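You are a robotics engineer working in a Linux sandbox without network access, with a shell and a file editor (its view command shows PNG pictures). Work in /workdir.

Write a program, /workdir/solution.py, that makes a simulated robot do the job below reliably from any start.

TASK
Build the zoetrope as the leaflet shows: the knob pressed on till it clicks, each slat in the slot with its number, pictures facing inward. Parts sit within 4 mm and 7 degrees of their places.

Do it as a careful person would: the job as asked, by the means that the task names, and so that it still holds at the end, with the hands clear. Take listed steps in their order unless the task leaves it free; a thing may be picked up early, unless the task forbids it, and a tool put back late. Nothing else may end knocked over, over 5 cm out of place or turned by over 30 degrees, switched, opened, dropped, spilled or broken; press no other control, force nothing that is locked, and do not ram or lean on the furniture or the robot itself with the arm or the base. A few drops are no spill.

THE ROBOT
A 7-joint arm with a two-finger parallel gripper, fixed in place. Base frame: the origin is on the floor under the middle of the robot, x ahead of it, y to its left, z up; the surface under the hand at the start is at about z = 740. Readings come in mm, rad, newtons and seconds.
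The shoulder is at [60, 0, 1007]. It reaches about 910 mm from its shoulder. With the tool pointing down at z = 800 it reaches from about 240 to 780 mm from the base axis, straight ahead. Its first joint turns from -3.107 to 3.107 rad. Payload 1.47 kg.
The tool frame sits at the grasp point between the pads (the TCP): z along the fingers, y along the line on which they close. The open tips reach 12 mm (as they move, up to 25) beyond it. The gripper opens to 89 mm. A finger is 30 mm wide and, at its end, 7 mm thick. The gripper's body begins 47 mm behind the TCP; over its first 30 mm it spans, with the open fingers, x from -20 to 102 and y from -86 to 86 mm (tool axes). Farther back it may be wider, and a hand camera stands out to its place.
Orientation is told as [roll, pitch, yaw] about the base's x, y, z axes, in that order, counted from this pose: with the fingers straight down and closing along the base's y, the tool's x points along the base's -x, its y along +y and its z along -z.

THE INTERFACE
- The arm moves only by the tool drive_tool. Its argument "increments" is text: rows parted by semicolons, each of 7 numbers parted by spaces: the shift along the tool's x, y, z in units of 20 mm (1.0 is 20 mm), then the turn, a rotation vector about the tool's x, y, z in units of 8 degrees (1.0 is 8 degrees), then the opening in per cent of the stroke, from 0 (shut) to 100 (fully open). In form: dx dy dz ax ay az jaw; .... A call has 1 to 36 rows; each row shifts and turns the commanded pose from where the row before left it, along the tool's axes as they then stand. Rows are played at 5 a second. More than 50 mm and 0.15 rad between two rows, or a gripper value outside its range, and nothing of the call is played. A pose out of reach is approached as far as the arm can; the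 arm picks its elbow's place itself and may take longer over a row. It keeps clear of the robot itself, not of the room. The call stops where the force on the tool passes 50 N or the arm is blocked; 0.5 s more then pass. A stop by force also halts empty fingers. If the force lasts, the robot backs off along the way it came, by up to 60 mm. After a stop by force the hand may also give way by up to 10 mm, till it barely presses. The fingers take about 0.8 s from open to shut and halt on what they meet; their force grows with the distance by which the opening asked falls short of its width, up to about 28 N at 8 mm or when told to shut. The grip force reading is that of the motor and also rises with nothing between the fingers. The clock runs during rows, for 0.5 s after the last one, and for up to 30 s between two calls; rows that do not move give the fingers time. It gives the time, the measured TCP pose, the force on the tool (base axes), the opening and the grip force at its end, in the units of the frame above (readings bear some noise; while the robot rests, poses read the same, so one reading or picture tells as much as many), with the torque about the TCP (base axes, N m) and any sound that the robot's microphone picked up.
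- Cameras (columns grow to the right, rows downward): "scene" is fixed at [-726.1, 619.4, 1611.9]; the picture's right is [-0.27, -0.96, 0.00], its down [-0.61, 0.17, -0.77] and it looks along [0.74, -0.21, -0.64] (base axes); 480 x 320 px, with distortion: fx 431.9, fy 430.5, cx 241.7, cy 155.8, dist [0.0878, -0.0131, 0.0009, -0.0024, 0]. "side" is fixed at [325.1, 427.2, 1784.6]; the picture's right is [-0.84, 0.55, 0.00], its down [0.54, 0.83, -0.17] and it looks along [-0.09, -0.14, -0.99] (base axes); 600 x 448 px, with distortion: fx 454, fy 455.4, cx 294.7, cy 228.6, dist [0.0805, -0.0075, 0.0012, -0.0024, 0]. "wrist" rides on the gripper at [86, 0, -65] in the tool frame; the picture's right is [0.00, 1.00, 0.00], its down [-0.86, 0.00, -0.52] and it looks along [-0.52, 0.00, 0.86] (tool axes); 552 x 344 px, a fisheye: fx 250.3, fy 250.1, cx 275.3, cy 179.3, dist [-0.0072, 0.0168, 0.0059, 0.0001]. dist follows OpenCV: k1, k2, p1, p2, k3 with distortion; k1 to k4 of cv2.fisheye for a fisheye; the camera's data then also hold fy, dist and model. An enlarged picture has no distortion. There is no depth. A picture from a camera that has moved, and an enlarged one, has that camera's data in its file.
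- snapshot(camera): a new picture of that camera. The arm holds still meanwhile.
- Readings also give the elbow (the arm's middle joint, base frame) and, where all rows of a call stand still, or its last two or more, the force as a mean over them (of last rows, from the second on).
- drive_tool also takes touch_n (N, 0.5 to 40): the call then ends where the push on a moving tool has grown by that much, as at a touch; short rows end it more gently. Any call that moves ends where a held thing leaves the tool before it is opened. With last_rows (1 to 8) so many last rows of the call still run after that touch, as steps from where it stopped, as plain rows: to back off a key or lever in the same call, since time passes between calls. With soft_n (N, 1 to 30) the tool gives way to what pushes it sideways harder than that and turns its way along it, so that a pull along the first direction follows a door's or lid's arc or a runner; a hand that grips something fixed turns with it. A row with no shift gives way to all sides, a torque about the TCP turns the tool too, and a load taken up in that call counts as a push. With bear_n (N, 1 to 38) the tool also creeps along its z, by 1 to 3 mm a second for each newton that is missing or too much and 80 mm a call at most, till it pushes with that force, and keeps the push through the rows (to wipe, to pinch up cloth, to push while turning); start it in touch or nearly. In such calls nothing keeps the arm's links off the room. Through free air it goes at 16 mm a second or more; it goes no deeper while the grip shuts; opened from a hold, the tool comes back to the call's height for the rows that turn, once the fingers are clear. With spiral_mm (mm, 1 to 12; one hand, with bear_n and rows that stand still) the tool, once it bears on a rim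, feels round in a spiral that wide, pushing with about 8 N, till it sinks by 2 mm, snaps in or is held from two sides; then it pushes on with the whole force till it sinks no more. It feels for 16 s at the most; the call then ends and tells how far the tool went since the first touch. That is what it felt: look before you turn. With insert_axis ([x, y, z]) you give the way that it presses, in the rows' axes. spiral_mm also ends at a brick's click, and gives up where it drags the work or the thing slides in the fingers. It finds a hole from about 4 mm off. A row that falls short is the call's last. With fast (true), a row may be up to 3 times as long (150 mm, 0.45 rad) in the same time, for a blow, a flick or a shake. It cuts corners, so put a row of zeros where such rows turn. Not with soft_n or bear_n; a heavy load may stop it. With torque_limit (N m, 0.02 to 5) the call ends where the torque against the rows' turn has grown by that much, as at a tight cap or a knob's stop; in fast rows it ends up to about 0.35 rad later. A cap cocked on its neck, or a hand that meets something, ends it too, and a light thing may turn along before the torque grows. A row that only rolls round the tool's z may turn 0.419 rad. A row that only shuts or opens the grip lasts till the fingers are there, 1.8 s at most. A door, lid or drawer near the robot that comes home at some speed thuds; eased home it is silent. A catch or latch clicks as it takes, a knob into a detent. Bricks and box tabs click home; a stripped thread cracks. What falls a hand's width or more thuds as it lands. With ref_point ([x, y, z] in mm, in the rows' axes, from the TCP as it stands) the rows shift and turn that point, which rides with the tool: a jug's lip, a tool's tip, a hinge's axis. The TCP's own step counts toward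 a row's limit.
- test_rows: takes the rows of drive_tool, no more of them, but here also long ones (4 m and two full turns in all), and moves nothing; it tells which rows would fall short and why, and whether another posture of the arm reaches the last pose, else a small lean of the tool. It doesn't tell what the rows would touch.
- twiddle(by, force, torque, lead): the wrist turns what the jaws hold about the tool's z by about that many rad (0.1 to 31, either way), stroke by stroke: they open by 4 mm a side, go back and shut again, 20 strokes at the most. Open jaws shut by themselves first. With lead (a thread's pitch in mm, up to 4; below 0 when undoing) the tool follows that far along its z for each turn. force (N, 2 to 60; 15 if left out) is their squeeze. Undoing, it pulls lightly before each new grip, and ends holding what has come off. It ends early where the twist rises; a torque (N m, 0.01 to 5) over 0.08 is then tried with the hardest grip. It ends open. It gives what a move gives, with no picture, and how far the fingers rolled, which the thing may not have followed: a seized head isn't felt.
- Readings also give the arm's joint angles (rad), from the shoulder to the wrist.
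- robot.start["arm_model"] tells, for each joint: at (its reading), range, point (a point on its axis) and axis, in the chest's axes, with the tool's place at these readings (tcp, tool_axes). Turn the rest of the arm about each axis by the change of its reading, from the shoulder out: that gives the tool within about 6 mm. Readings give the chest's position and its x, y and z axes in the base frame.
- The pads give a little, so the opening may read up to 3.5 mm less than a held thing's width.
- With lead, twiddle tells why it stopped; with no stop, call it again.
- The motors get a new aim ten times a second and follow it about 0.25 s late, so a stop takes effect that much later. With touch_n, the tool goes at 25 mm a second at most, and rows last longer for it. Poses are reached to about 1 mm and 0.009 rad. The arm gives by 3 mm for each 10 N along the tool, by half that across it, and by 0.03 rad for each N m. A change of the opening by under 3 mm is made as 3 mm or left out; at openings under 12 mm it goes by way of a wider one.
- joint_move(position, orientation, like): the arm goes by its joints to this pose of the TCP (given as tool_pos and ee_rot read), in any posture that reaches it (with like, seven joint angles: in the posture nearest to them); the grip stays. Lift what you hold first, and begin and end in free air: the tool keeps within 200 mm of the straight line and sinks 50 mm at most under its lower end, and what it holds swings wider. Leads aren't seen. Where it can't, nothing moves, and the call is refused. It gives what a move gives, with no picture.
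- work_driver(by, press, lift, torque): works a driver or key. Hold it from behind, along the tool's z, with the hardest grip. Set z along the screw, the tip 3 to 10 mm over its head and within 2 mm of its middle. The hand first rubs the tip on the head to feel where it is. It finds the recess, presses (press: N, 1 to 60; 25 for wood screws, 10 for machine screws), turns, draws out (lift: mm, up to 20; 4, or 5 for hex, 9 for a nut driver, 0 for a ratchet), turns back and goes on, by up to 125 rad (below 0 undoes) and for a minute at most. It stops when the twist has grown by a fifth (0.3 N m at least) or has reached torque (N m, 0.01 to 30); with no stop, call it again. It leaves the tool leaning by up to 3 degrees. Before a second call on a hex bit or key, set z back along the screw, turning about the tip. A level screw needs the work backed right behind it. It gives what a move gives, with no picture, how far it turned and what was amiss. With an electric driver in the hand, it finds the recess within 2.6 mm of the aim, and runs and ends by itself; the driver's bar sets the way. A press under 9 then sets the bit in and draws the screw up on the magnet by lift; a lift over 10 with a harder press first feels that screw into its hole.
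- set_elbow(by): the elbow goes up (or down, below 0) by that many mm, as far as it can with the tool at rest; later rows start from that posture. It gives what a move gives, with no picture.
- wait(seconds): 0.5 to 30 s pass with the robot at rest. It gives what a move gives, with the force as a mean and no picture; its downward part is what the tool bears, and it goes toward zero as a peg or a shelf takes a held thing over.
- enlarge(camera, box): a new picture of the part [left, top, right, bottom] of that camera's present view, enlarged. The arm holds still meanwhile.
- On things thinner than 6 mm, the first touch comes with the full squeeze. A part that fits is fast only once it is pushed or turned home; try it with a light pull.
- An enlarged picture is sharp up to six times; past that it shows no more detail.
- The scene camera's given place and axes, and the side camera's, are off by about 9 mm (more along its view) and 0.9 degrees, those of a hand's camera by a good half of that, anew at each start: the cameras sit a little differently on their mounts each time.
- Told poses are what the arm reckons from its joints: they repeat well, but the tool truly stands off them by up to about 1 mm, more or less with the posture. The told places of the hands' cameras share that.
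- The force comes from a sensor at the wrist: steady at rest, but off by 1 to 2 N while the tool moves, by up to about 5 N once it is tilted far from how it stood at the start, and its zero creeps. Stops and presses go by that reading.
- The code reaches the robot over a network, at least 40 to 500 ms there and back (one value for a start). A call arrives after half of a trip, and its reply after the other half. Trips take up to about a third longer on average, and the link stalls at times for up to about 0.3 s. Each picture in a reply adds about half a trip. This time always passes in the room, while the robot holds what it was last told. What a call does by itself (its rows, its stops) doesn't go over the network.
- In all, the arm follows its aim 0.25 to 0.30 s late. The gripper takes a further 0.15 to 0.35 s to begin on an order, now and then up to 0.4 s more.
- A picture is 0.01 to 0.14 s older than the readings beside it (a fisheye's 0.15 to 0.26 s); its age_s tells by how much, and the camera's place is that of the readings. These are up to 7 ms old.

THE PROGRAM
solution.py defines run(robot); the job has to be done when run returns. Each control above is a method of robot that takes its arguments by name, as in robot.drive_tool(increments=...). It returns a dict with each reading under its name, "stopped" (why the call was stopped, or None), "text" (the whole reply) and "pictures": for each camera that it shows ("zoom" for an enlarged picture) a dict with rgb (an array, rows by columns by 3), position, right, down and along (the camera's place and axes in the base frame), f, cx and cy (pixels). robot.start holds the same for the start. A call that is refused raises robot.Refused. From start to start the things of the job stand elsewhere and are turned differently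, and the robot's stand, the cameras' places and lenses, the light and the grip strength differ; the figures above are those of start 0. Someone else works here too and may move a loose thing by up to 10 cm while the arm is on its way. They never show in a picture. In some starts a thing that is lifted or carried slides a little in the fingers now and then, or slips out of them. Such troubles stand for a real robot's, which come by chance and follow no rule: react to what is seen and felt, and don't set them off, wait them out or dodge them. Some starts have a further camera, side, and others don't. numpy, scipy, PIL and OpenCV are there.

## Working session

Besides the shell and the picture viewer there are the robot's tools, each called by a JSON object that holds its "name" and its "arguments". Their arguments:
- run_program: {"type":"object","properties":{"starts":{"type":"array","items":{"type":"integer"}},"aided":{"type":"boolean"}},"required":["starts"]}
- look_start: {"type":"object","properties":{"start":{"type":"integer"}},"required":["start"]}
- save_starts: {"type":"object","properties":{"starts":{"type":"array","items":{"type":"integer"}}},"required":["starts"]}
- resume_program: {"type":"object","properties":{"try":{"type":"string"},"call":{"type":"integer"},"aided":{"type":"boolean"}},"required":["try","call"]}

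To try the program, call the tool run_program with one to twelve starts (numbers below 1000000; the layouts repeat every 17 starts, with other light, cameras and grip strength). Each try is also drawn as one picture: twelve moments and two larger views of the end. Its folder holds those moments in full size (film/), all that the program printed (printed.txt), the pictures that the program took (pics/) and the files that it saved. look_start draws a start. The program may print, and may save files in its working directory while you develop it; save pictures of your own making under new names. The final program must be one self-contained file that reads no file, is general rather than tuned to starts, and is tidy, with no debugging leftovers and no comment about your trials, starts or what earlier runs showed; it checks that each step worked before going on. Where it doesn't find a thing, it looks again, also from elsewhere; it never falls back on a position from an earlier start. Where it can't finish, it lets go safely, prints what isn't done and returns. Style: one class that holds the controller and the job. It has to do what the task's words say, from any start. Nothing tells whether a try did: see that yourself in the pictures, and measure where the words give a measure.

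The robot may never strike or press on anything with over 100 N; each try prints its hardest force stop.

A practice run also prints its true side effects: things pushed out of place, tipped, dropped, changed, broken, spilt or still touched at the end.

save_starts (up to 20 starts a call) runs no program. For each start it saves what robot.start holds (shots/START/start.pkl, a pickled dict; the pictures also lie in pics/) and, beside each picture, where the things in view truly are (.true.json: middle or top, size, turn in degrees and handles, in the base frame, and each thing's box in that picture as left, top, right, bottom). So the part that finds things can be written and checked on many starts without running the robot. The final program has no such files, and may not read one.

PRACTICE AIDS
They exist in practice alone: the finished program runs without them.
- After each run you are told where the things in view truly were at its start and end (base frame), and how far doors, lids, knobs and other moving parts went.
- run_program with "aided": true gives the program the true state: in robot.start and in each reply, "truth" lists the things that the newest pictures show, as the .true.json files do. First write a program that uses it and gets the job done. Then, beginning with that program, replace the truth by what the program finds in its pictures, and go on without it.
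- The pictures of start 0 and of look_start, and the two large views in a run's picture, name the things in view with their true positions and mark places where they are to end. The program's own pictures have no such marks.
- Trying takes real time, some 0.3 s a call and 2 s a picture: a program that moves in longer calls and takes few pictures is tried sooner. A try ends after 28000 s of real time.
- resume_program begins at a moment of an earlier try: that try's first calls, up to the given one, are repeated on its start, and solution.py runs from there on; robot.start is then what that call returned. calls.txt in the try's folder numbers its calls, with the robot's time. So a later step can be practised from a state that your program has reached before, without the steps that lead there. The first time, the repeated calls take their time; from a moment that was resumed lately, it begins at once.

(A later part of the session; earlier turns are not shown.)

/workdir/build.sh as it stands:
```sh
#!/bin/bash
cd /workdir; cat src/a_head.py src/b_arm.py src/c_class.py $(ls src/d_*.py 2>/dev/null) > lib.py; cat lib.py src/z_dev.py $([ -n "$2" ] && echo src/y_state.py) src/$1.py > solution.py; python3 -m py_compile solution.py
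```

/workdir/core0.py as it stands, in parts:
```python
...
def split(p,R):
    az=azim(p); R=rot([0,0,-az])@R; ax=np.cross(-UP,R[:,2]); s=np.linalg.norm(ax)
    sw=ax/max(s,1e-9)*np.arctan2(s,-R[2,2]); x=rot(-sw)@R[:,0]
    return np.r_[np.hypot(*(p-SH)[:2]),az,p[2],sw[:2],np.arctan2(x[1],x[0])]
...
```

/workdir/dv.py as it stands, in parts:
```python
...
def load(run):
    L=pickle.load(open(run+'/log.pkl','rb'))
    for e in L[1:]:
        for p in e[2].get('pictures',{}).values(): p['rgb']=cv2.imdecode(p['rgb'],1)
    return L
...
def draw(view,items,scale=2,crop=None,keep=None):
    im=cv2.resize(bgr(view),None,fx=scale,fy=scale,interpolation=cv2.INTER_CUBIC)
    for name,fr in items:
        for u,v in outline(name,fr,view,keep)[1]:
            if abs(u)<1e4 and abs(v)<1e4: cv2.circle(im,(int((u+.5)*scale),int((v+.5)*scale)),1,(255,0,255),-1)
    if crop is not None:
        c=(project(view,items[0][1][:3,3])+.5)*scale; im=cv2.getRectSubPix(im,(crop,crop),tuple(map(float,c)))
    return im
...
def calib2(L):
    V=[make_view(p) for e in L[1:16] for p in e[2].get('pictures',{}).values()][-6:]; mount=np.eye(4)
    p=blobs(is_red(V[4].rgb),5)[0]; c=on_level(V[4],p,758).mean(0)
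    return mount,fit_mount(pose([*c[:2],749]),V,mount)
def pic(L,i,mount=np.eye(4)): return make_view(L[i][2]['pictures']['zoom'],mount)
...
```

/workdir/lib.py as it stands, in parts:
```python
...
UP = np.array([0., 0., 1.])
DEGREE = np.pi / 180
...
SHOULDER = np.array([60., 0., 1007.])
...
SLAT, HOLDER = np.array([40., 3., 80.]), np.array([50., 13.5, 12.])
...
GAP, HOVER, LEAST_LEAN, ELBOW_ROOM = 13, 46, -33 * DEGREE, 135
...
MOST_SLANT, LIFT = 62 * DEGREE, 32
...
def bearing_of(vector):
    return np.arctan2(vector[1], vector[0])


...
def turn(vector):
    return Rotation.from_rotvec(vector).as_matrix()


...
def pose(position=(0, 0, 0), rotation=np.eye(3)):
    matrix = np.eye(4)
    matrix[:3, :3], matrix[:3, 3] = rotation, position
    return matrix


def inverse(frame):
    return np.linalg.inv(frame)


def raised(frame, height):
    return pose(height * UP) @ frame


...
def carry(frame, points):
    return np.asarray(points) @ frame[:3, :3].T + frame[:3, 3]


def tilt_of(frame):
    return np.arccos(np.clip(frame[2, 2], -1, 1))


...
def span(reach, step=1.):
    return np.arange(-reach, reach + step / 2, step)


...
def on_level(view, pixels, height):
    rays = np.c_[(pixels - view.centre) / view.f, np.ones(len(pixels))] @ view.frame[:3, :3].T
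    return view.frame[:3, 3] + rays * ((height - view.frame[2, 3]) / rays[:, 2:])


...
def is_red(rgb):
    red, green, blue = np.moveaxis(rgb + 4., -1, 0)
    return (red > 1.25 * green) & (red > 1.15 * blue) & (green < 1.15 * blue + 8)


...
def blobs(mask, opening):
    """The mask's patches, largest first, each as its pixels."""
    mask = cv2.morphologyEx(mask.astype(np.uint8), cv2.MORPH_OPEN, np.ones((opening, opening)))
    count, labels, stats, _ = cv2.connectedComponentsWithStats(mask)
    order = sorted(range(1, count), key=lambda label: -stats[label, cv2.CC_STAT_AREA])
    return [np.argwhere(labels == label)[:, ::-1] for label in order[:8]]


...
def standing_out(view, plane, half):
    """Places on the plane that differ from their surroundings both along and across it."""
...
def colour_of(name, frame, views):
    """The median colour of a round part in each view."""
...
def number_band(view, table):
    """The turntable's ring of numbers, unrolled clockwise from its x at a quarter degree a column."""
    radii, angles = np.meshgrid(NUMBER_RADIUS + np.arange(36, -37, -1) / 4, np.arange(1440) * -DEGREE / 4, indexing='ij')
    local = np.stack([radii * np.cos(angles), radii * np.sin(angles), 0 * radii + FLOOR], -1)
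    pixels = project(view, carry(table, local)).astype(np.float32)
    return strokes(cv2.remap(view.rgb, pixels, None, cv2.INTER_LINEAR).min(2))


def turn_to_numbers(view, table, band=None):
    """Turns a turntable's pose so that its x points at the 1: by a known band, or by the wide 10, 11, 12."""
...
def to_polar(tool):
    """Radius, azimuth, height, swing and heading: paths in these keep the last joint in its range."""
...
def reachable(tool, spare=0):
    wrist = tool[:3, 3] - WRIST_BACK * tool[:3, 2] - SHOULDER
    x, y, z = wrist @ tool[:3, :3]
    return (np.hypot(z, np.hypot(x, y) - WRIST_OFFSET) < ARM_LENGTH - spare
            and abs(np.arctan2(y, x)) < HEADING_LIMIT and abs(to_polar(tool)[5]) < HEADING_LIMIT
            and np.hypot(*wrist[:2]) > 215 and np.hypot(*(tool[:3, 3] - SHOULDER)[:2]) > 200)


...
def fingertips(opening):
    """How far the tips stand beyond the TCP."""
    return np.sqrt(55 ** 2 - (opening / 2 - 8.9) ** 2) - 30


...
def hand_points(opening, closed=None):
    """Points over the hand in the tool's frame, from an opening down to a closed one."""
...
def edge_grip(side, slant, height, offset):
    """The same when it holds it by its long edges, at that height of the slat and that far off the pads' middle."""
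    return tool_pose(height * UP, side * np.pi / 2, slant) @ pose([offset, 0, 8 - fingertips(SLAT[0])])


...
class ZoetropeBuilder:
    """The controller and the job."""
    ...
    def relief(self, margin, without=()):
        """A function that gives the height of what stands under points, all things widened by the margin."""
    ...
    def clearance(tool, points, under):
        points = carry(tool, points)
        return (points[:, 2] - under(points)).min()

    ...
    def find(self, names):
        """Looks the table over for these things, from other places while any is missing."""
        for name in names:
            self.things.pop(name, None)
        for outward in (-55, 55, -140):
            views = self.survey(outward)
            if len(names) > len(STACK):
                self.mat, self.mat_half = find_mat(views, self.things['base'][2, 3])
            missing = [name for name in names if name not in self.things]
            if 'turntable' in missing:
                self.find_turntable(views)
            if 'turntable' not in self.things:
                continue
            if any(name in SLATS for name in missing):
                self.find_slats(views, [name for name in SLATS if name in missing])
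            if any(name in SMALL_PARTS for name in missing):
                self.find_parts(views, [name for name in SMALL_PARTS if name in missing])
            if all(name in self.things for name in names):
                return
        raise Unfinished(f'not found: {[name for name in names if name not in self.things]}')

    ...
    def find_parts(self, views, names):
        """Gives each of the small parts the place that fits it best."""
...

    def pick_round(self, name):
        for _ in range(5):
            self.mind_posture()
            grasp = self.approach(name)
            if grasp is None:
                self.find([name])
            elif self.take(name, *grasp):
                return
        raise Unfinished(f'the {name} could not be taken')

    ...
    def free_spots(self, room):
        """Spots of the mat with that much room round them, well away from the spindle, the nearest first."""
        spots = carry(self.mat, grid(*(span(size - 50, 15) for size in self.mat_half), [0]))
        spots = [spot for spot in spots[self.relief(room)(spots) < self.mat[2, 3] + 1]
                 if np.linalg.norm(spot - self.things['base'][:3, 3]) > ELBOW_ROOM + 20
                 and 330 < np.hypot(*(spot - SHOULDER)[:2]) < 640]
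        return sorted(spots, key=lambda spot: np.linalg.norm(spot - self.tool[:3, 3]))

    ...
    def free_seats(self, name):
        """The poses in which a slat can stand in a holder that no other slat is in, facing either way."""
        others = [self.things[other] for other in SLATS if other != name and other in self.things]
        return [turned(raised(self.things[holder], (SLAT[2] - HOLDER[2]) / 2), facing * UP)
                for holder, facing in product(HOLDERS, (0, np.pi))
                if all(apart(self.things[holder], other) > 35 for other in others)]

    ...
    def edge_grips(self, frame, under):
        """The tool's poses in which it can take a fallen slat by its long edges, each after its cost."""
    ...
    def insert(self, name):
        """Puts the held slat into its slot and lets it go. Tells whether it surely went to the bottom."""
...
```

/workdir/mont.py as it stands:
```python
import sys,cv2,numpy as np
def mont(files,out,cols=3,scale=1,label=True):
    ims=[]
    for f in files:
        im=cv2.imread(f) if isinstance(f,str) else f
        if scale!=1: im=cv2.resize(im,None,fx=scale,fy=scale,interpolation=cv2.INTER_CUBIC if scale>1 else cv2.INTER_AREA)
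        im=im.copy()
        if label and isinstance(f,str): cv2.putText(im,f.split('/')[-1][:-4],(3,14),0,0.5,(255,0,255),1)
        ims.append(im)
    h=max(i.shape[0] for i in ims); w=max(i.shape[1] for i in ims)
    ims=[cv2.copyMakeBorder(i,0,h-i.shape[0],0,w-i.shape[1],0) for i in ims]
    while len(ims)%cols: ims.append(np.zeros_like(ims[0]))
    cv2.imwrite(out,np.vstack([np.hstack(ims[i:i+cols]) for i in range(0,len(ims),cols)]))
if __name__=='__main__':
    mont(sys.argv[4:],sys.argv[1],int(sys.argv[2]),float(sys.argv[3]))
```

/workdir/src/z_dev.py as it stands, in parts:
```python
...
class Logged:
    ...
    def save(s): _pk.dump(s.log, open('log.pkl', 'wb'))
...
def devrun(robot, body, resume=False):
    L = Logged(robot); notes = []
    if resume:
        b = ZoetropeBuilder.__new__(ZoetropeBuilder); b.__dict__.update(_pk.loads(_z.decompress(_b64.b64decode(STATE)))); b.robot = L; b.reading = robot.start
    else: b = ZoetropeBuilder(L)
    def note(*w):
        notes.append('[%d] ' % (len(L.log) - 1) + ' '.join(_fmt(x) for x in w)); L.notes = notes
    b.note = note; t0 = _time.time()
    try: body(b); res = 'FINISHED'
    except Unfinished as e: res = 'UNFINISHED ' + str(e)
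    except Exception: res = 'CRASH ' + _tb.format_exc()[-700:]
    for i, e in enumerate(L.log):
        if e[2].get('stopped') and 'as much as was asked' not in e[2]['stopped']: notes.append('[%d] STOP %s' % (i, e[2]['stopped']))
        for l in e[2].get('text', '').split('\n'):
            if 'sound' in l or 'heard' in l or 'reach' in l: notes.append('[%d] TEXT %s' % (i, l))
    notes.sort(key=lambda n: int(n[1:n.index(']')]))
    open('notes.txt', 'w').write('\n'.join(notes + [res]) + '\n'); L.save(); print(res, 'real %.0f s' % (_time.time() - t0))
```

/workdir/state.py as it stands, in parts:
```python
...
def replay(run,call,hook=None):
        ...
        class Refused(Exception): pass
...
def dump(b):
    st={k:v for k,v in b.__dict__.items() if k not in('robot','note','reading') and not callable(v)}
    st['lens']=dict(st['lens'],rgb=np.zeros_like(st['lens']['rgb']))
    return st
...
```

View /workdir/v/a.png

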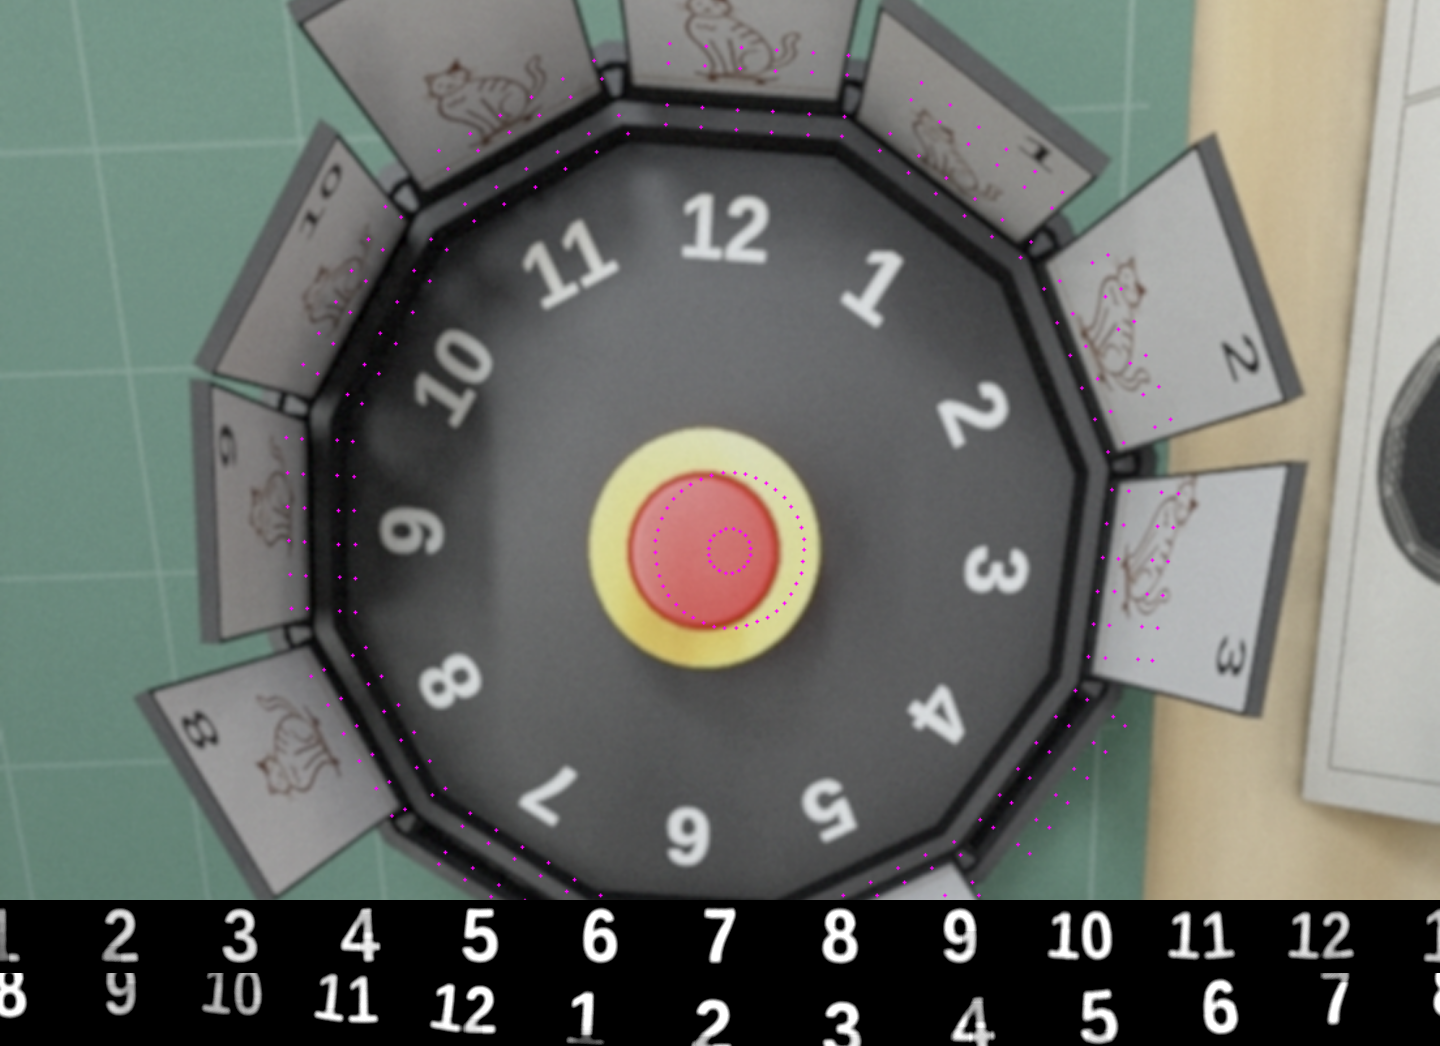

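```bash
cd /workdir; ls runs/019_start39; grep -E "\] (cal|table|spindle|turned|press|seated)" runs/019_start39/notes.txt | cut -c1-120; grep -i -E "turntable|collar" runs/019_start39/*.txt | grep -v notes | head
```

```text
calls.txt
film
film.png
log.pkl
notes.txt
pics
printed.txt
solution.py
[15] cal [416.48 558.71 750.13] [-2.39 -3.39 -0.29] [0.92]
[59] spindle 0.61 [-0.   -0.27 -0.  ]
[65] seated collar 0.75 [0.   0.29 0.04] 0.03
[75] spindle 0.74 [0.02 0.09 0.  ]
[81] seated bearing 0.74 [-0.2   0.92  1.43] 0.07
[127] seated turntable 0.72 [-0.46  0.44 -0.46] 0.13
[138] seated weight 0.09 [-1.01 -0.99 -1.04] 0.02
[156] spindle 0.46 [-0.07  0.17  0.  ]
[162] seated weight 0.80 [-0.08 -0.36 -0.52] 0.52
[172] spindle 0.76 [-0.16  0.33  0.  ]
[178] seated sleeve 0.63 [0.35 0.09 0.06] 0.11
[188] spindle 0.89 [ 0.09 -0.   -0.  ]
[194] seated knob 0.86 [ 0.09 -0.81  1.37] 0.03
[197] press 15 [0.08 0.65 0.33] [-3.9, -6.4, 15.5] None
[198] press 23 [-0.22  0.55 -0.67] [-5.5, -8.8, 23.6] None
[201] table 0.95 [0.43 0.27 0.46] 0.06
[210] table 0.90 [ 0.01  0.28 -0.  ] 0.04
[227] table 0.93 [-0.31 -0.53  0.  ] 0.55
[243] table 0.92 [0.5 0.1 0. ] -0.95
[254] turned [1.9, -1.2, 0.5] None
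[258] table 0.93 [-0.84 -0.25 -0.  ] 0.05
[318] table 0.88 [0.73 0.17 0.  ] -0.12
[334] table 0.93 [-0.33  0.49 -0.  ] -0.12
[354] turned [2.4, 0.0, 0.6] None
[358] table 0.94 [ 0.02 -0.66  0.  ] -0.02
[368] table 0.91 [-0.43 -0.51  0.  ] -0.01
[384] table 0.89 [ 0.56  1.16 -0.  ] -0.52
[395] turned [0.0, -0.8, -0.4] None
[399] table 0.93 [-0.13 -0.44  0.  ] -0.57
[438] table 0.93 [-0.23  0.18  0.  ] -0.10
[483] table 0.87 [0.32 0.21 0.  ] 0.14
[499] table 0.86 [-0.09  0.02  0.  ] 0.09
[510] turned [-0.3, -0.4, 0.2] None
[514] table 0.90 [ 0.41 -0.8  -0.  ] 0.40
[523] table 0.88 [ 0.09 -0.35 -0.  ] 0.09
[534] turned [0.2, -0.2, -0.6] None
[538] table 0.92 [-1.19  0.45 -0.  ] -0.07
[565] table 0.71 [-0.82  0.12  0.  ] -3.81
```

```bash
cd /workdir; python3 /tmp/l1.py 019_start39 560 568 2>&1 | cut -c1-220 || true; cat /tmp/l1.py; cat > /tmp/t2.py <<'E'
import sys; sys.path.insert(0,'/workdir')
from dv import *
L=load('runs/019_start39'); mount,base=calib2(L)
N=open('runs/019_start39/notes.txt').read()
ms=re.findall(r'\[(\d+)\] turntable \[(.*?)\] (\S+)',N); c,p,y=ms[-1]
T=pose(np.array(p.split(),float),turn((float(y)+90)*DEGREE*UP)); band=number_band(pic(L,int(c),mount),T)
t0=pose([*base[:2,3],base[2,3]+33.7+19+22])
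t=turn_to_numbers(pic(L,538,mount),t0,band)
print(L[565][2]['text'][-600:]); print({k:v for k,v in L[565][2]['pictures']['zoom'].items() if k!='rgb'})
ims=[cv2.resize(draw(pic(L,i,mount),[('turntable',t)],2),(720,720)) for i in (538,565,567,598)]
cv2.imwrite('v/a.png',np.vstack([np.hstack(ims[:2]),np.hstack(ims[2:])]))
E
python3 /tmp/t2.py
```

```text
Traceback (most recent call last):
  File "/tmp/l1.py", line 3, in <module>
    L=pickle.load(open(sys.argv[1]+'/log.pkl','rb'))
                  ~~~~^^^^^^^^^^^^^^^^^^^^^^^^^^^^^
FileNotFoundError: [Errno 2] No such file or directory: '019_start39/log.pkl'
import sys,pickle,numpy as np
np.set_printoptions(precision=2,suppress=True,linewidth=200)
L=pickle.load(open(sys.argv[1]+'/log.pkl','rb'))
for i in range(int(sys.argv[2]),min(int(sys.argv[3]),len(L))):
    n,k,d,_=L[i]
    print(i,n,len(k.get('increments','').split(';')),np.array(d.get('tool_pos',0)),np.array(d.get('ee_rot',0)),np.array(d.get('joint angles',0)),d.get('stopped'), np.array(d.get('wrist_force',0)))
    for l in d.get('text','').split('\n'):
        if 'reach' in l or 'short' in l: print('    ',l[:260])
1.93 times; it has an f, cx and cy of its own
{'position': array([ 418.5,  556.3, 1095.4]), 'right': array([ 0.74,  0.68, -0.  ]), 'down': array([ 0.65, -0.71,  0.27]), 'along': array([ 0.18, -0.2 , -0.96]), 'f': 483.1, 'cx': 273.7, 'cy': 460.6, 'age_s': 0.187}
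```

View /workdir/v/a.png

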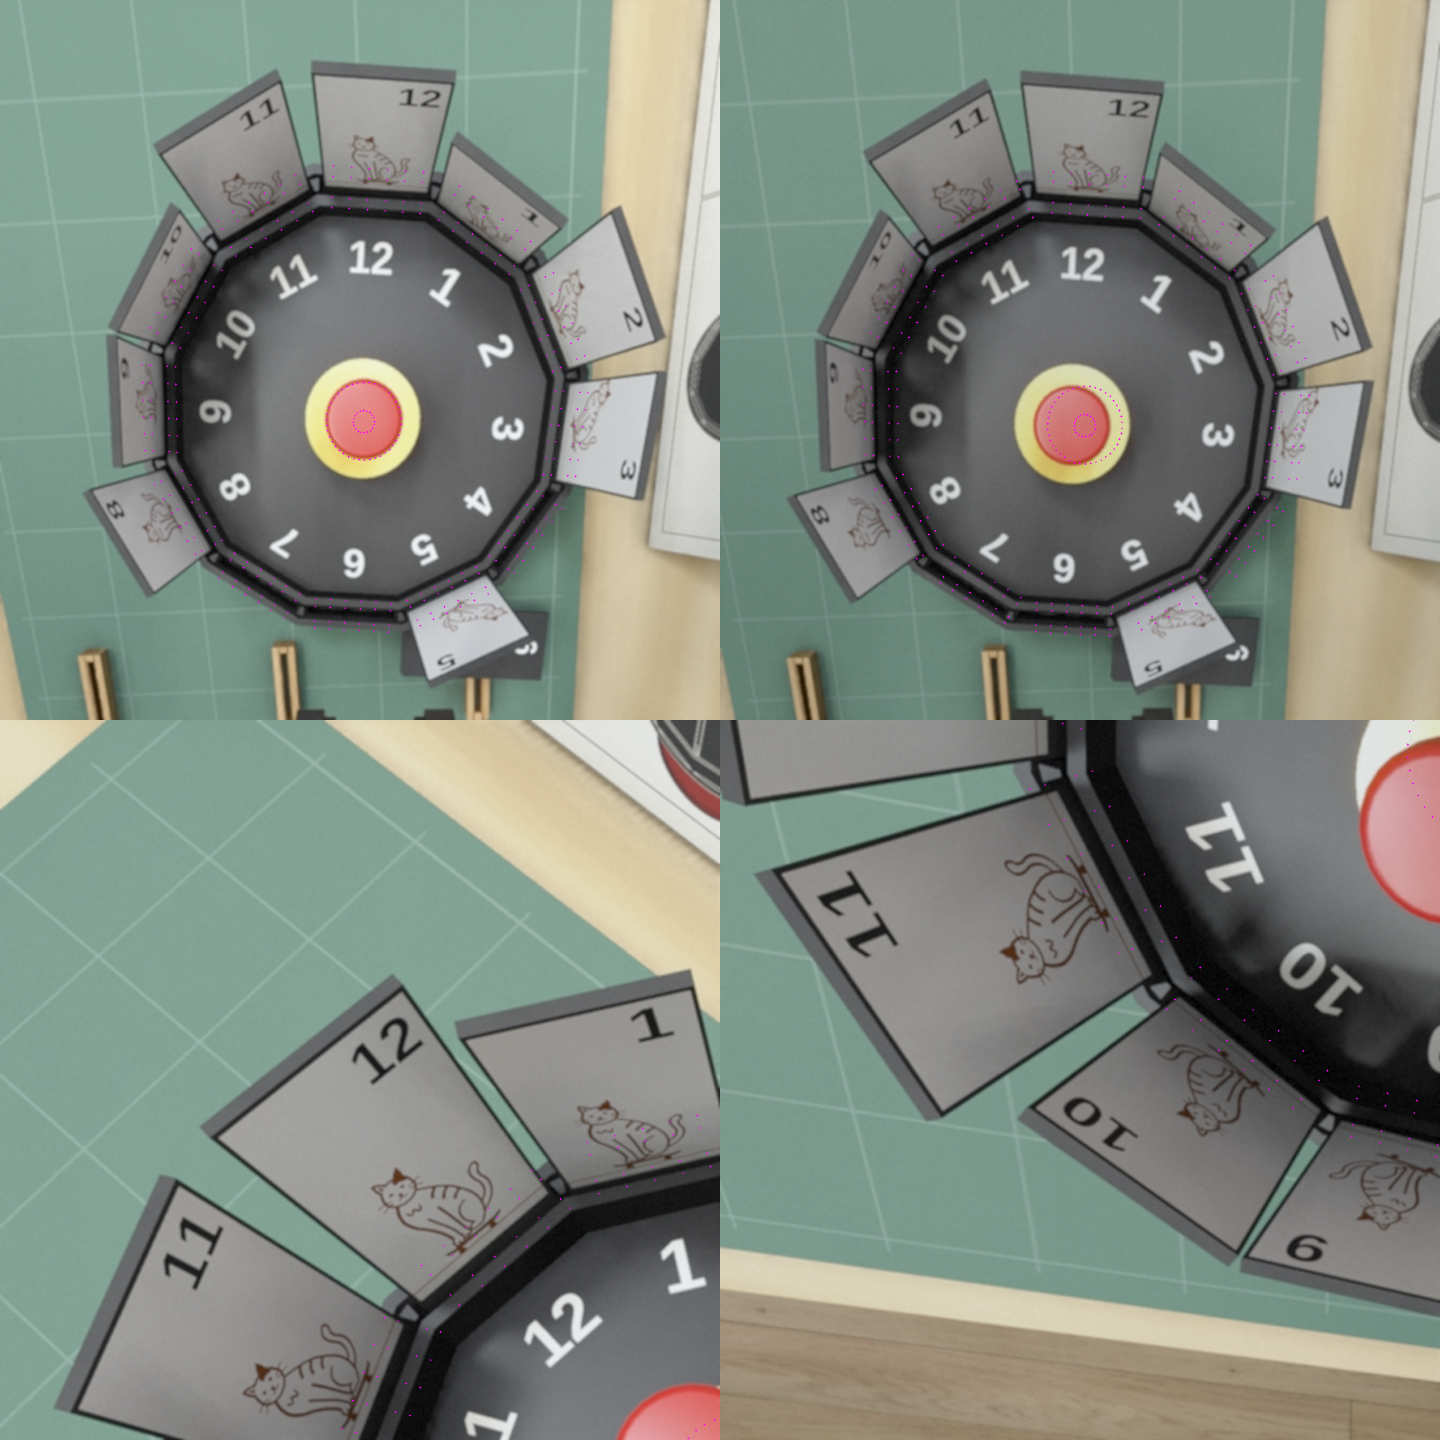

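```bash
cd /workdir; python3 /tmp/l1.py runs/019_start39 536 539 | cut -c1-220;  python3 /tmp/l1.py runs/019_start39 562 568 | cut -c1-220; sed -n 560,568p runs/019_start39/calls.txt | cut -c1-150; python3 - <<'E'
from dv import *
L=pickle.load(open('runs/019_start39/log.pkl','rb'))
print(L[564][1]); print(L[564][2]['text'][:900])
for i in (538,565): print({k:v for k,v in L[i][2]['pictures']['zoom'].items() if k!='rgb'}, L[i][1], L[i][2].keys())
E
```

```text
536 drive_tool 6 [385.8 479.  932.7] [ 0.   -0.   -0.36] [ 0.89  0.39  0.11  1.63 -0.05  1.12 -1.77] None [-0.2 -0.6 -0.7]
537 drive_tool 9 [ 466.5  506.9 1009.1] [ 0.    0.26 -0.83] [ 0.75  0.65  0.09  1.04  0.2   1.44 -1.52] None [0.2 0.2 0.3]
538 enlarge 1 0 0 0 None 0
562 drive_tool 7 [702.6 285.1 844.6] [-0.    0.52 -1.35] [ 0.38  0.98 -0.23  1.    0.76  1.26 -1.81] None [0.4 0.8 0.5]
563 enlarge 1 0 0 0 None 0
564 drive_tool 12 [ 464.6  507.1 1010.2] [ 0.    0.27 -0.83] [ 0.96  0.65 -0.27  1.04  0.43  1.47 -1.62] None [ 0.  -0.3  0.1]
565 enlarge 1 0 0 0 None 0
566 drive_tool 15 [437.5 500.9 917.8] [ 0.    0.73 -1.67] [ 1.    0.31 -0.14  1.99  1.16  0.46 -1.56] None [-0.2  0.8  0.7]
567 enlarge 1 0 0 0 None 0
560 1232.2 s drive_tool
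561 1232.4 s enlarge
562 1234.6 s drive_tool
563 1234.7 s enlarge
564 1244.4 s drive_tool
565 1244.5 s enlarge
566 1249.0 s drive_tool
567 1249.1 s enlarge
568 1251.9 s drive_tool
{'increments': '1.97742 -0.70497 0.07840 0.19277 -0.20728 -0.36597 15.76577;1.96845 -0.69258 0.01467 0.18407 -0.20680 -0.37117 15.76577;1.95737 -0.68038 -0.04829 0.17522 -0.20642 -0.37610 15.76577;1.94421 -0.66838 -0.11041 0.16623 -0.20612 -0.38074 15.76577;1.92901 -0.65663 -0.17164 0.15712 -0.20593 -0.38508 15.76577;1.91183 -0.64514 -0.23190 0.14788 -0.20583 -0.38914 15.76577;1.89269 -0.63393 -0.29114 0.13854 -0.20583 -0.39289 15.76577;1.87164 -0.62304 -0.34930 0.12909 -0.20593 -0.39635 15.76577;1.84874 -0.61249 -0.40632 0.11956 -0.20613 -0.39950 15.76577;0.00000 0.00000 0.00000 0.00000 0.00000 0.00000 15.76577;0.00000 0.00000 0.00000 0.00000 0.00000 0.00000 15.76577;0.00000 0.00000 0.00000 0.00000 0.00000 0.00000 15.76577'}
t: 1244.4
tool_pos: [464.6, 507.1, 1010.2]
ee_rot: [0.0, 0.266, -0.829]
wrist_force: [0.0, -0.3, 0.1]
mean force: [-0.25, -0.12, 0.07]
ft_torque: [0.06, 0.0, -0.01]
opening: 13.9
finger_force: 0.0
joint angles: [0.958, 0.653, -0.271, 1.044, 0.431, 1.473, -1.616]
elbow: [197.0, 170.1, 1208.9]
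joints allow a turn about the tool's z of: [4.887, -1.571]
chest position: [0.0, -0.1, 1007.1]
chest axes: [[1.0, 0.0, 0.0], [0.0, 1.0, 0.0], [0.0, 0.0, 1.0]]
{'position': array([ 419.7,  556.3, 1094.1]), 'right': array([0.74, 0.68, 0.  ]), 'down': array([ 0.65, -0.71,  0.28]), 'along': array([ 0.19, -0.21, -0.96]), 'f': 479.3, 'cx': 275.2, 'cy': 462.0, 'age_s': 0.167} {'camera': 'wrist', 'box': [166, 0, 385, 218]} dict_keys(['stopped', 'text', '1.91 times; it has an f, cx and cy of its own', 'pictures'])
{'position': array([ 418.5,  556.3, 1095.4]), 'right': array([ 0.74,  0.68, -0.  ]), 'down': array([ 0.65, -0.71,  0.27]), 'along': array([ 0.18, -0.2 , -0.96]), 'f': 483.1, 'cx': 273.7, 'cy': 460.6, 'age_s': 0.187} {'camera': 'wrist', 'box': [167, 1, 385, 219]} dict_keys(['stopped', 'text', '1.93 times; it has an f, cx and cy of its own', 'pictures'])
```

```bash
cd /workdir; cat state.py; cat /tmp/r1.py; cat ed.py; cp -r src src_bak_3
```

```text
"""state.py RUN CALL [out]: replays the run's own solution.py up to CALL; writes src/y_state.py with the builder's state"""
import sys,pickle,base64,zlib,cv2,numpy as np,types
def replay(run,call,hook=None):
    L=pickle.load(open(run+'/log.pkl','rb'))
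    m=types.ModuleType('sol'); exec(open(run+'/solution.py').read(),m.__dict__)
    class Stop(BaseException): pass
    class R:
        class Refused(Exception): pass
        start=L[0][2]; i=0
        def __getattr__(s,name):
            def f(**k):
                if s.i>=call: raise Stop
                s.i+=1; e=L[s.i]; assert e[0]==name,(s.i,name,e[0])
                d=dict(e[2]); d['pictures']={c:dict(p,rgb=cv2.imdecode(p['rgb'],1)) for c,p in d.get('pictures',{}).items()}; return d
            return f
    r=R(); b=m.ZoetropeBuilder(r)
    if hook: hook(b,r)
    try: m.body(b) if hasattr(m,'body') else b.work() if hasattr(b,'work') else b.build()
    except Stop: pass
    except m.Unfinished: pass
    return b
def dump(b):
    st={k:v for k,v in b.__dict__.items() if k not in('robot','note','reading') and not callable(v)}
    st['lens']=dict(st['lens'],rgb=np.zeros_like(st['lens']['rgb']))
    return st
if __name__=='__main__':
    st=dump(replay(sys.argv[1],int(sys.argv[2])))
    pickle.dump(st,open('state.pkl','wb'))
    open('src/y_state.py','w').write('import base64 as _b64, zlib as _z\nSTATE=%r\n'%base64.b64encode(zlib.compress(pickle.dumps(st))))
    print({k:v for k,v in st.items() if k in('held','done','opening')})
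import sys; sys.path.insert(0,'/workdir')
from dv import *
C=pickle.load(open('/tmp/C.pkl','rb')); found={}
class Stop(Exception): pass
for run,tag,s,P in C:
    B=ZoetropeBuilder.__new__(ZoetropeBuilder); B.__dict__.update(s); B.things=dict(s['things']); B.things.update(found.setdefault(run,{})); name=tag[7:]
    V=[make_view(p,s['mount']) for p in P]; B.note=lambda *w: None
    sc=B.measure_fallen(name,V)
    if not sc: print('none'); continue
    found[run][name]=B.things[name]; B.things={k:v for k,v in B.things.items() if k==name or k not in found[run]}
    def stop(*w): print('   ',*w[2:]); raise Stop
    B.note=stop; t=time.time(); print(run[9:],name,'%.2f tilt %.0f'%(sc,tilt_of(B.things[name])/DEGREE),B.is_standing(name),end='')
    try: B.rescue(name)
    except Stop: pass
    except Unfinished as e: print('   ',e)
    if time.time()-t>3: print('   %.1fs'%(time.time()-t))
s=path=None
def edit(p):
    global s,path
    if path: save()
    path='/workdir/src/'+p; s=open(path).read()
def save(): open(path,'w').write(s)
def rep(a,b,new):
    global s
    i=s.index(a); j=s.index(b,i); s=s[:i]+new+s[j:]
def sub(a,b):
    global s
    assert a in s,a; s=s.replace(a,b)
```

```bash
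cd /workdir; python3 - <<'E'
s=open('state.py').read()
s=s.replace("                s.i+=1; e=L[s.i]; assert","                if name=='joint_move' and (L[s.i+1][0]!=name or np.abs(np.subtract(L[s.i+1][1]['like'],k['like'])).max()>.01): raise s.Refused('replay')\n                s.i+=1; e=L[s.i]; assert")
open('state.py','w').write(s)
s=open('src/z_dev.py').read()
s=s.replace("    b.note = note; t0 = _time.time()","""    b.note = note; t0 = _time.time(); states = []
    def spy(m):
        f = getattr(b, m)
        def g(*a, **k):
            st = {k: v for k, v in b.__dict__.items() if k not in ('robot', 'note', 'reading') and not callable(v)}
            st['lens'] = dict(st['lens'], rgb=np.zeros(st['lens']['rgb'].shape[:2] + (0,), np.uint8))
            states.append((m, a, len(L.log) - 1, _pk.dumps(st))); return f(*a, **k)
        setattr(b, m, g)
    for m in ('rescue', 'find', 'find_slat', 'pick_round', 'place_slat', 'inspect', 'stack'): spy(m)""")
s=s.replace("L.save(); print","L.save(); _pk.dump(states, open('states.pkl', 'wb')); print")
open('src/z_dev.py','w').write(s)
E
cat > /tmp/g1.py <<'E'
import sys,pickle,copy; sys.path.insert(0,'/workdir')
from state import *
out=[]
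def hook(b,r):
    for m in ('rescue','find','find_slat','pick_round'):
        def mk(m):
            f=getattr(b,m)
            def g(*a,**k):
                out.append((m,a,r.i,pickle.dumps(dump(b)))); return f(*a,**k)
            setattr(b,m,g)
        mk(m)
try: replay('runs/'+sys.argv[1],int(sys.argv[2]),hook)
except Exception as e: print('ERR',repr(e))
pickle.dump(out,open('runs/'+sys.argv[1]+'/states.pkl','wb')); print(sys.argv[1],[(m,a,i) for m,a,i,_ in out if m!='pick_round'])
E
(timeout 560 python3 /tmp/g1.py 019_start39 566 & (timeout 250 python3 /tmp/g1.py 019_start23 186; timeout 250 python3 /tmp/g1.py 019_start24 146) ; wait)
```

```text
019_start23 [('find', (['collar', 'bearing', 'turntable', 'weight', 'sleeve', 'knob', 'slat 1', 'slat 2', 'slat 3', 'slat 4', 'slat 5', 'slat 6', 'slat 7', 'slat 8', 'slat 9', 'slat 10', 'slat 11', 'slat 12'],), 15), ('find', (['sleeve'],), 126), ('find', (['knob'],), 160)]
Left for later: the arm cannot get to a pose that it needs
Left for later: slat 6 lies where the fingers cannot take it
Left for later: slat 7 lies where the fingers cannot take it
019_start39 [('find', (['collar', 'bearing', 'turntable', 'weight', 'sleeve', 'knob', 'slat 1', 'slat 2', 'slat 3', 'slat 4', 'slat 5', 'slat 6', 'slat 7', 'slat 8', 'slat 9', 'slat 10', 'slat 11', 'slat 12'],), 15), ('find', (['knob'],), 103), ('find', (['weight'],), 138), ('find_slat', ('slat 4',), 265), ('rescue', ('slat 4',), 283), ('find_slat', ('slat 4',), 287), ('rescue', ('slat 4',), 303), ('find_slat', ('slat 6',), 334), ('rescue', ('slat 6',), 350), ('find_slat', ('slat 10',), 406), ('rescue', ('slat 10',), 424), ('find_slat', ('slat 10',), 438), ('rescue', ('slat 10',), 454), ('find_slat', ('slat 10',), 470), ('find_slat', ('slat 7',), 545), ('rescue', ('slat 7',),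 563), ('find_slat', ('slat 12',), 565)]
019_start24 [('find', (['collar', 'bearing', 'turntable', 'weight', 'sleeve', 'knob', 'slat 1', 'slat 2', 'slat 3', 'slat 4', 'slat 5', 'slat 6', 'slat 7', 'slat 8', 'slat 9', 'slat 10', 'slat 11', 'slat 12'],), 15), ('find', (['bearing'],), 79), ('find', (['weight'],), 136), ('find', (['weight'],), 146)]
```

```bash
cd /workdir; cat >> dv.py <<'E'
def states(run): return pickle.load(open('runs/'+run+'/states.pkl','rb'))
def builder(run,method,call,quiet=False):
    m,a,i,st=next(s for s in states(run) if s[0]==method and s[2]==call)
    B=ZoetropeBuilder.__new__(ZoetropeBuilder); B.__dict__.update(pickle.loads(st))
    B.note=(lambda *w: None) if quiet else (lambda *w: print('   ',*['%.2f'%x if isinstance(x,(float,np.floating)) else x for x in w]))
    return B,a
def pics(L,a,b,mount): return [pic(L,i,mount) for i in range(a,b+1) if L[i][2].get('pictures')]
E
cat > /tmp/t3.py <<'E'
import sys; sys.path.insert(0,'/workdir')
from dv import *
for call in (283,303,350,563):
    B,(name,)=builder('019_start39','rescue',call)
    frame, seats, under = B.things[name], B.free_seats(name), B.relief(3, without=[name])
    g=B.edge_grips(frame,under); print(name,frame[:3,3],len(g),len(seats),len(B.free_spots(55)), 'r',np.hypot(*(frame[:3,3]-SHOULDER)[:2]))
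    for c,t in sorted(g,key=lambda o:o[0])[:4]: print('  ',round(c,2),to_polar(t)[[0,2]],to_polar(t)[3:]/DEGREE)
B,(names,)=builder('019_start23','find',160); L=load('runs/019_start23'); V=pics(L,161,184,B.mount); print(len(V))
for k in range(0,len(V),4):
  for v in V[k:k+4]:
    S=sorted(standing_out(v,raised(B.mat,5),B.mat_half+[35,90]),key=lambda s:-s[0])
    for p in blobs(is_red(v.rgb),3)[:3]:
        q=on_level(v,p,B.mat[2,3]+12).mean(0); print(k,len(p),q,carry(inverse(B.mat),q)[:2],B.mat_half,[(round(s,1),(pl-q)[:2].round()) for s,pl in S if np.hypot(*(pl-q)[:2])<25])
E
python3 /tmp/t3.py
```

```text
slat 4 [592.87 319.89 777.29] 0 8 60 r 621.5091806823972
slat 4 [601.5  323.36 776.54] 7 8 60 r 630.7027818179434
   1.6 [607.27 825.15] [ 59.32 -17.11  -1.13]
   1.66 [646.61 809.56] [58.26  5.02  8.41]
   1.66 [609.7  825.65] [59.41 -4.9   4.74]
   1.7 [643.89 813.36] [59.19 -7.05  2.67]
slat 6 [543.27 511.97 763.21] 0 12 61 r 704.0364699386495
slat 7 [604.98 371.26 755.66] 0 20 58 r 659.4172752898464
12
0 1283 [ 99.56 376.13 761.13] [-256.01  144.99] [163.52 367.91] []
0 701 [388.16 652.85 761.13] [143.74 137.07] [163.52 367.91] [(np.float64(34.9), array([5., 3.])), (np.float64(22.1), array([5., 3.]))]
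0 206 [400.26 825.44 761.13] [274.2  250.71] [163.52 367.91] []
0 2815 [166.45 289.7  761.13] [-269.7    36.56] [163.52 367.91] []
0 720 [387.56 654.89 761.13] [144.76 138.94] [163.52 367.91] [(np.float64(34.9), array([1., 3.])), (np.float64(20.7), array([1., 3.]))]
0 448 [478.09 728.07 761.13] [260.53 126.81] [163.52 367.91] []
0 452 [307.63 251.43 761.13] [-196.77  -90.25] [163.52 367.91] [(np.float64(24.6), array([-10.,   7.])), (np.float64(11.6), array([-10.,   7.]))]
0 294 [276.22 224.89 761.13] [-237.75  -86.85] [163.52 367.91] []
0 217 [688.91 653.75 761.13] [357.3  -74.69] [163.52 367.91] []
0 760 [394.03 161.77 761.13] [-198.92 -214.75] [163.52 367.91] [(np.float64(25.5), array([-4.,  5.])), (np.float64(12.6), array([-7.,  8.]))]
0 130 [395.79 146.49 761.13] [-208.47 -226.8 ] [163.52 367.91] [(np.float64(25.5), array([-6., 20.])), (np.float64(12.6), array([-9., 23.]))]
0 86 [553.83 111.83 761.13] [-121.06 -362.96] [163.52 367.91] [(np.float64(32.2), array([-2.,  5.])), (np.float64(18.1), array([-6.,  9.]))]
4 3396 [347.05 170.4  761.13] [-226.09 -175.45] [163.52 367.91] []
4 628 [542.52 108.38 761.13] [-131.5  -357.41] [163.52 367.91] [(np.float64(34.9), array([-2.,  6.])), (np.float64(26.0), array([-3.,  4.]))]
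4 577 [353.71 230.82 761.13] [-178.7  -137.38] [163.52 367.91] [(np.float64(20.9), array([ -9., -19.]))]
4 7937 [241.62 226.96 761.13] [-260.79  -60.95] [163.52 367.91] []
4 276 [387.65 648.74 761.13] [140.48 134.52] [163.52 367.91] [(np.float64(28.8), array([-0., -1.])), (np.float64(9.5), array([-0., -1.]))]
4 244 [552.51 117.65 761.13] [-117.89 -357.9 ] [163.52 367.91] [(np.float64(32.9), array([-0., -3.])), (np.float64(16.9), array([-3.,  2.]))]
4 11761 [149.04 281.69 761.13] [-287.68   43.17] [163.52 367.91] []
4 687 [388.03 654.02 761.13] [144.47 137.99] [163.52 367.91] [(np.float64(34.8), array([1., 1.])), (np.float64(19.9), array([2., 2.]))]
4 108 [425.15 496.15 761.13] [59.27  0.01] [163.52 367.91] [(np.float64(34.8), array([  0., -14.]))]
4 7283 [122.11 355.61 761.13] [-254.54  114.53] [163.52 367.91] []
4 1025 [387.21 653.45 761.13] [143.49 138.17] [163.52 367.91] [(np.float64(34.9), array([3., 3.])), (np.float64(21.8), array([3., 3.]))]
4 27 [124.76 418.25 761.13] [-208.43  157.  ] [163.52 367.91] []
8 607 [386.63 653.03 761.13] [142.78 138.28] [163.52 367.91] [(np.float64(34.9), array([4., 3.])), (np.float64(22.5), array([5., 4.]))]
8 448 [475.97 728.26 761.13] [259.17 128.45] [163.52 367.91] []
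8 243 [400.54 822.66 761.13] [272.43 248.55] [163.52 367.91] []
8 668 [386.48 655.14 761.13] [144.17 139.88] [163.52 367.91] [(np.float64(34.9), array([2., 2.])), (np.float64(21.7), array([4., 4.]))]
8 436 [476.7  728.17 761.13] [259.62 127.86] [163.52 367.91] []
8 246 [402.26 821.49 761.13] [272.82 246.51] [163.52 367.91] []
8 934 [460.46 180.24 761.13] [-138.85 -248.59] [163.52 367.91] []
8 833 [386.07 657.14 761.13] [145.29 141.58] [163.52 367.91] [(np.float64(34.9), array([-0.,  9.])), (np.float64(22.7), array([1., 7.]))]
8 386 [644.18 748.8  761.13] [392.76  24.18] [163.52 367.91] []
8 290 [428.62 424.8  761.13] [ 11.32 -52.96] [163.52 367.91] [(np.float64(16.9), array([-12.,   4.]))]
8 208 [615.4   48.97 761.13] [-121.87 -450.95] [163.52 367.91] []
8 85 [567.02  90.96 761.13] [-126.46 -387.05] [163.52 367.91] [(np.float64(29.7), array([15.,  2.])), (np.float64(12.6), array([15.,  2.]))]
```

```bash
cd /workdir; cat > /tmp/t4.py <<'E'
import sys; sys.path.insert(0,'/workdir')
from dv import *
import lib
B,(names,)=builder('019_start23','find',160); L=load('runs/019_start23'); V=pics(L,161,184,B.mount); B.things.pop('knob',None)
sp=lib.search_part
def spy(name,place,seen,levels):
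    s,f=sp(name,place,seen,levels)
    if np.hypot(*(place[:2]-[388,653]))<25: print(place,len(seen),levels,round(s,2),f[:3,3],tilt_of(f)/DEGREE,colour_of(name,f,seen))
    return s,f
lib.search_part=spy
for k in (0,4,8): B.find_parts(V[k:k+4],['knob']); B.things.pop('knob',None)
under=B.relief(5); print(under(np.array([[388,653,0.]])), B.things['base'][:3,3], B.mat[:3,3])
E
python3 /tmp/t4.py
```

```text
[393.04 656.08 754.13] 2 [749.13 740.13] 0.67 [388.06 655.16 760.72] 16.054973250152585 [array([176. ,  46.5,  36. ]), array([192.,  49.,  39.])]
[390.21 656.09 754.13] 2 [749.13 740.13] 0.68 [386.28 659.97 765.57] 59.04903049714573 [array([175. ,  47.5,  38. ]), array([169. ,  41. ,  29.5])]
[387.37 647.61 754.13] 2 [749.13 740.13] 0.61 [388.01 654.54 759.7 ] 13.47733013811426 [array([175. ,  44.5,  36. ]), array([160.5,  37.5,  26. ])]
[390.21 656.09 754.13] 3 [749.13 740.13] 0.58 [387.08 655.44 760.03] 19.85090680668541 [array([177. ,  47.5,  36. ]), array([179. ,  44.5,  36. ]), array([128. ,  35.5,  27. ])]
[385.98 665.99 754.13] 3 [749.13 740.13] 0.57 [386.67 656.63 759.99] 28.14427404367448 [array([176. ,  49. ,  37.5]), array([181. ,  46. ,  37.5]), array([143. ,  37.5,  29. ])]
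    part knob 0.56 [577.93  86.07 759.02] 11.10 32
[749.13] [416.8  486.73 749.13] [383.2  454.29 749.13]
```

```bash
cd /workdir; cat > /tmp/t5.py <<'E'
import sys; sys.path.insert(0,'/workdir')
from dv import *
for call in (350,563):
    B,(name,)=builder('019_start39','rescue',call)
    frame, seats, under = B.things[name], B.free_seats(name), B.relief(3, without=[name])
    print(name, frame[:3,:3], bearing_of(frame[:3,3]-SHOULDER)/DEGREE)
    points = hand_points(SLAT[0] + GAP, SLAT[0]); tips = points[:, 2] > fingertips(SLAT[0]) - 12
    line, way_out = np.outer(span(SLAT[2] / 2, .5), UP), B.way_out(frame); print(way_out[:3,3]); R=[]
    for side, slant, height, offset in product((-1, 1), span(170, 10) * DEGREE, (30, 12, -12, -30), (-10, 0, 10)):
        tool = frame @ edge_grip(side, slant, height, offset)
        if tool[2, 2] > -np.cos(MOST_SLANT) or not (reachable(tool, 4) and reachable(raised(tool, 50), 4)): continue
        placed = carry(tool, points); lack=under(placed) - placed[:, 2] + 4 * ~tips
        tool = raised(tool, max(lack.max(), 0))
        x, _, z = carry(inverse(tool) @ frame, line).T
        contact = np.sum((abs(x) < 15) & (abs(z - fingertips(SLAT[0]) + 9) < 9)) / 2
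        R.append((round(lack.max(),1),side,round(slant/DEGREE),height,offset,contact,z.min().round(),points[lack.argmax()],placed[lack.argmax()],round(B.clearance(raised(way_out @ tool, LIFT), points, under),1)))
    print(len(R))
    for r in sorted(R,key=lambda r:r[0])[:6]: print(r)
E
python3 /tmp/t5.py | sed 's/np.float64//g; s/array//g'
```

```text
slat 6 [[-0.65 -0.01  0.76]
 [ 0.76  0.01  0.65]
 [-0.01  1.    0.  ]] 46.652095606031516
[ 3.84 -1.44  0.  ]
79
((89.1), -1, 100, 30, 10, (0.0), (91.0), ([-15.  , -68.5 , -26.13]), ([511.87, 576.02, 802.72]), (52.8))
((96.8), -1, 110, 30, 10, (0.0), (83.0), ([-16.  , -63.  , -21.13]), ([510.91, 567.81, 795.01]), (41.0))
((100.9), -1, 100, 30, 0, (0.0), (103.0), ([-17.  , -57.5 , -16.13]), ([511.48, 560.99, 790.93]), (41.0))
((104.0), -1, 100, 12, 10, (0.0), (109.0), ([-17.  , -52.  , -11.13]), ([509.55, 552.05, 787.8 ]), (36.0))
((105.3), -1, 120, 30, 10, (0.0), (72.0), ([-17.  , -57.5 , -16.13]), ([511.71, 561.1 , 786.58]), (40.7))
((109.5), -1, 130, 30, 10, (0.0), (55.0), ([-17.  , -57.5 , -16.13]), ([508.82, 558.55, 782.37]), (36.0))
slat 7 [[-0.2   0.05 -0.98]
 [-0.96  0.2   0.21]
 [ 0.21  0.98  0.01]] 34.263904426498726
[ 0. -0.  0.]
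160
((9.2), -1, 90, 30, 0, (0.0), (25.0), ([-15.5 ,  33.5 ,  23.87]), ([597.22, 404.71, 740.93]), (32.0))
((9.2), 1, -90, 30, 0, (0.0), (25.0), ([ 15.5 , -33.5 ,  23.87]), ([597.22, 404.71, 740.93]), (32.0))
((9.9), -1, 90, 30, 10, (0.0), (26.0), ([  9.3 , -20.  ,  23.87]), ([552.3 , 360.82, 752.31]), (32.0))
((9.9), -1, 100, 30, 10, (0.0), (13.0), ([-15.5 ,  33.5 ,  23.87]), ([585.96, 406.95, 740.19]), (32.0))
((9.9), 1, -100, 30, -10, (0.0), (13.0), ([ 15.5 , -33.5 ,  23.87]), ([585.96, 406.95, 740.19]), (32.0))
((9.9), 1, -90, 30, -10, (0.0), (26.0), ([-9.3 , 20.  , 23.87]), ([552.3 , 360.82, 752.31]), (32.0))
```

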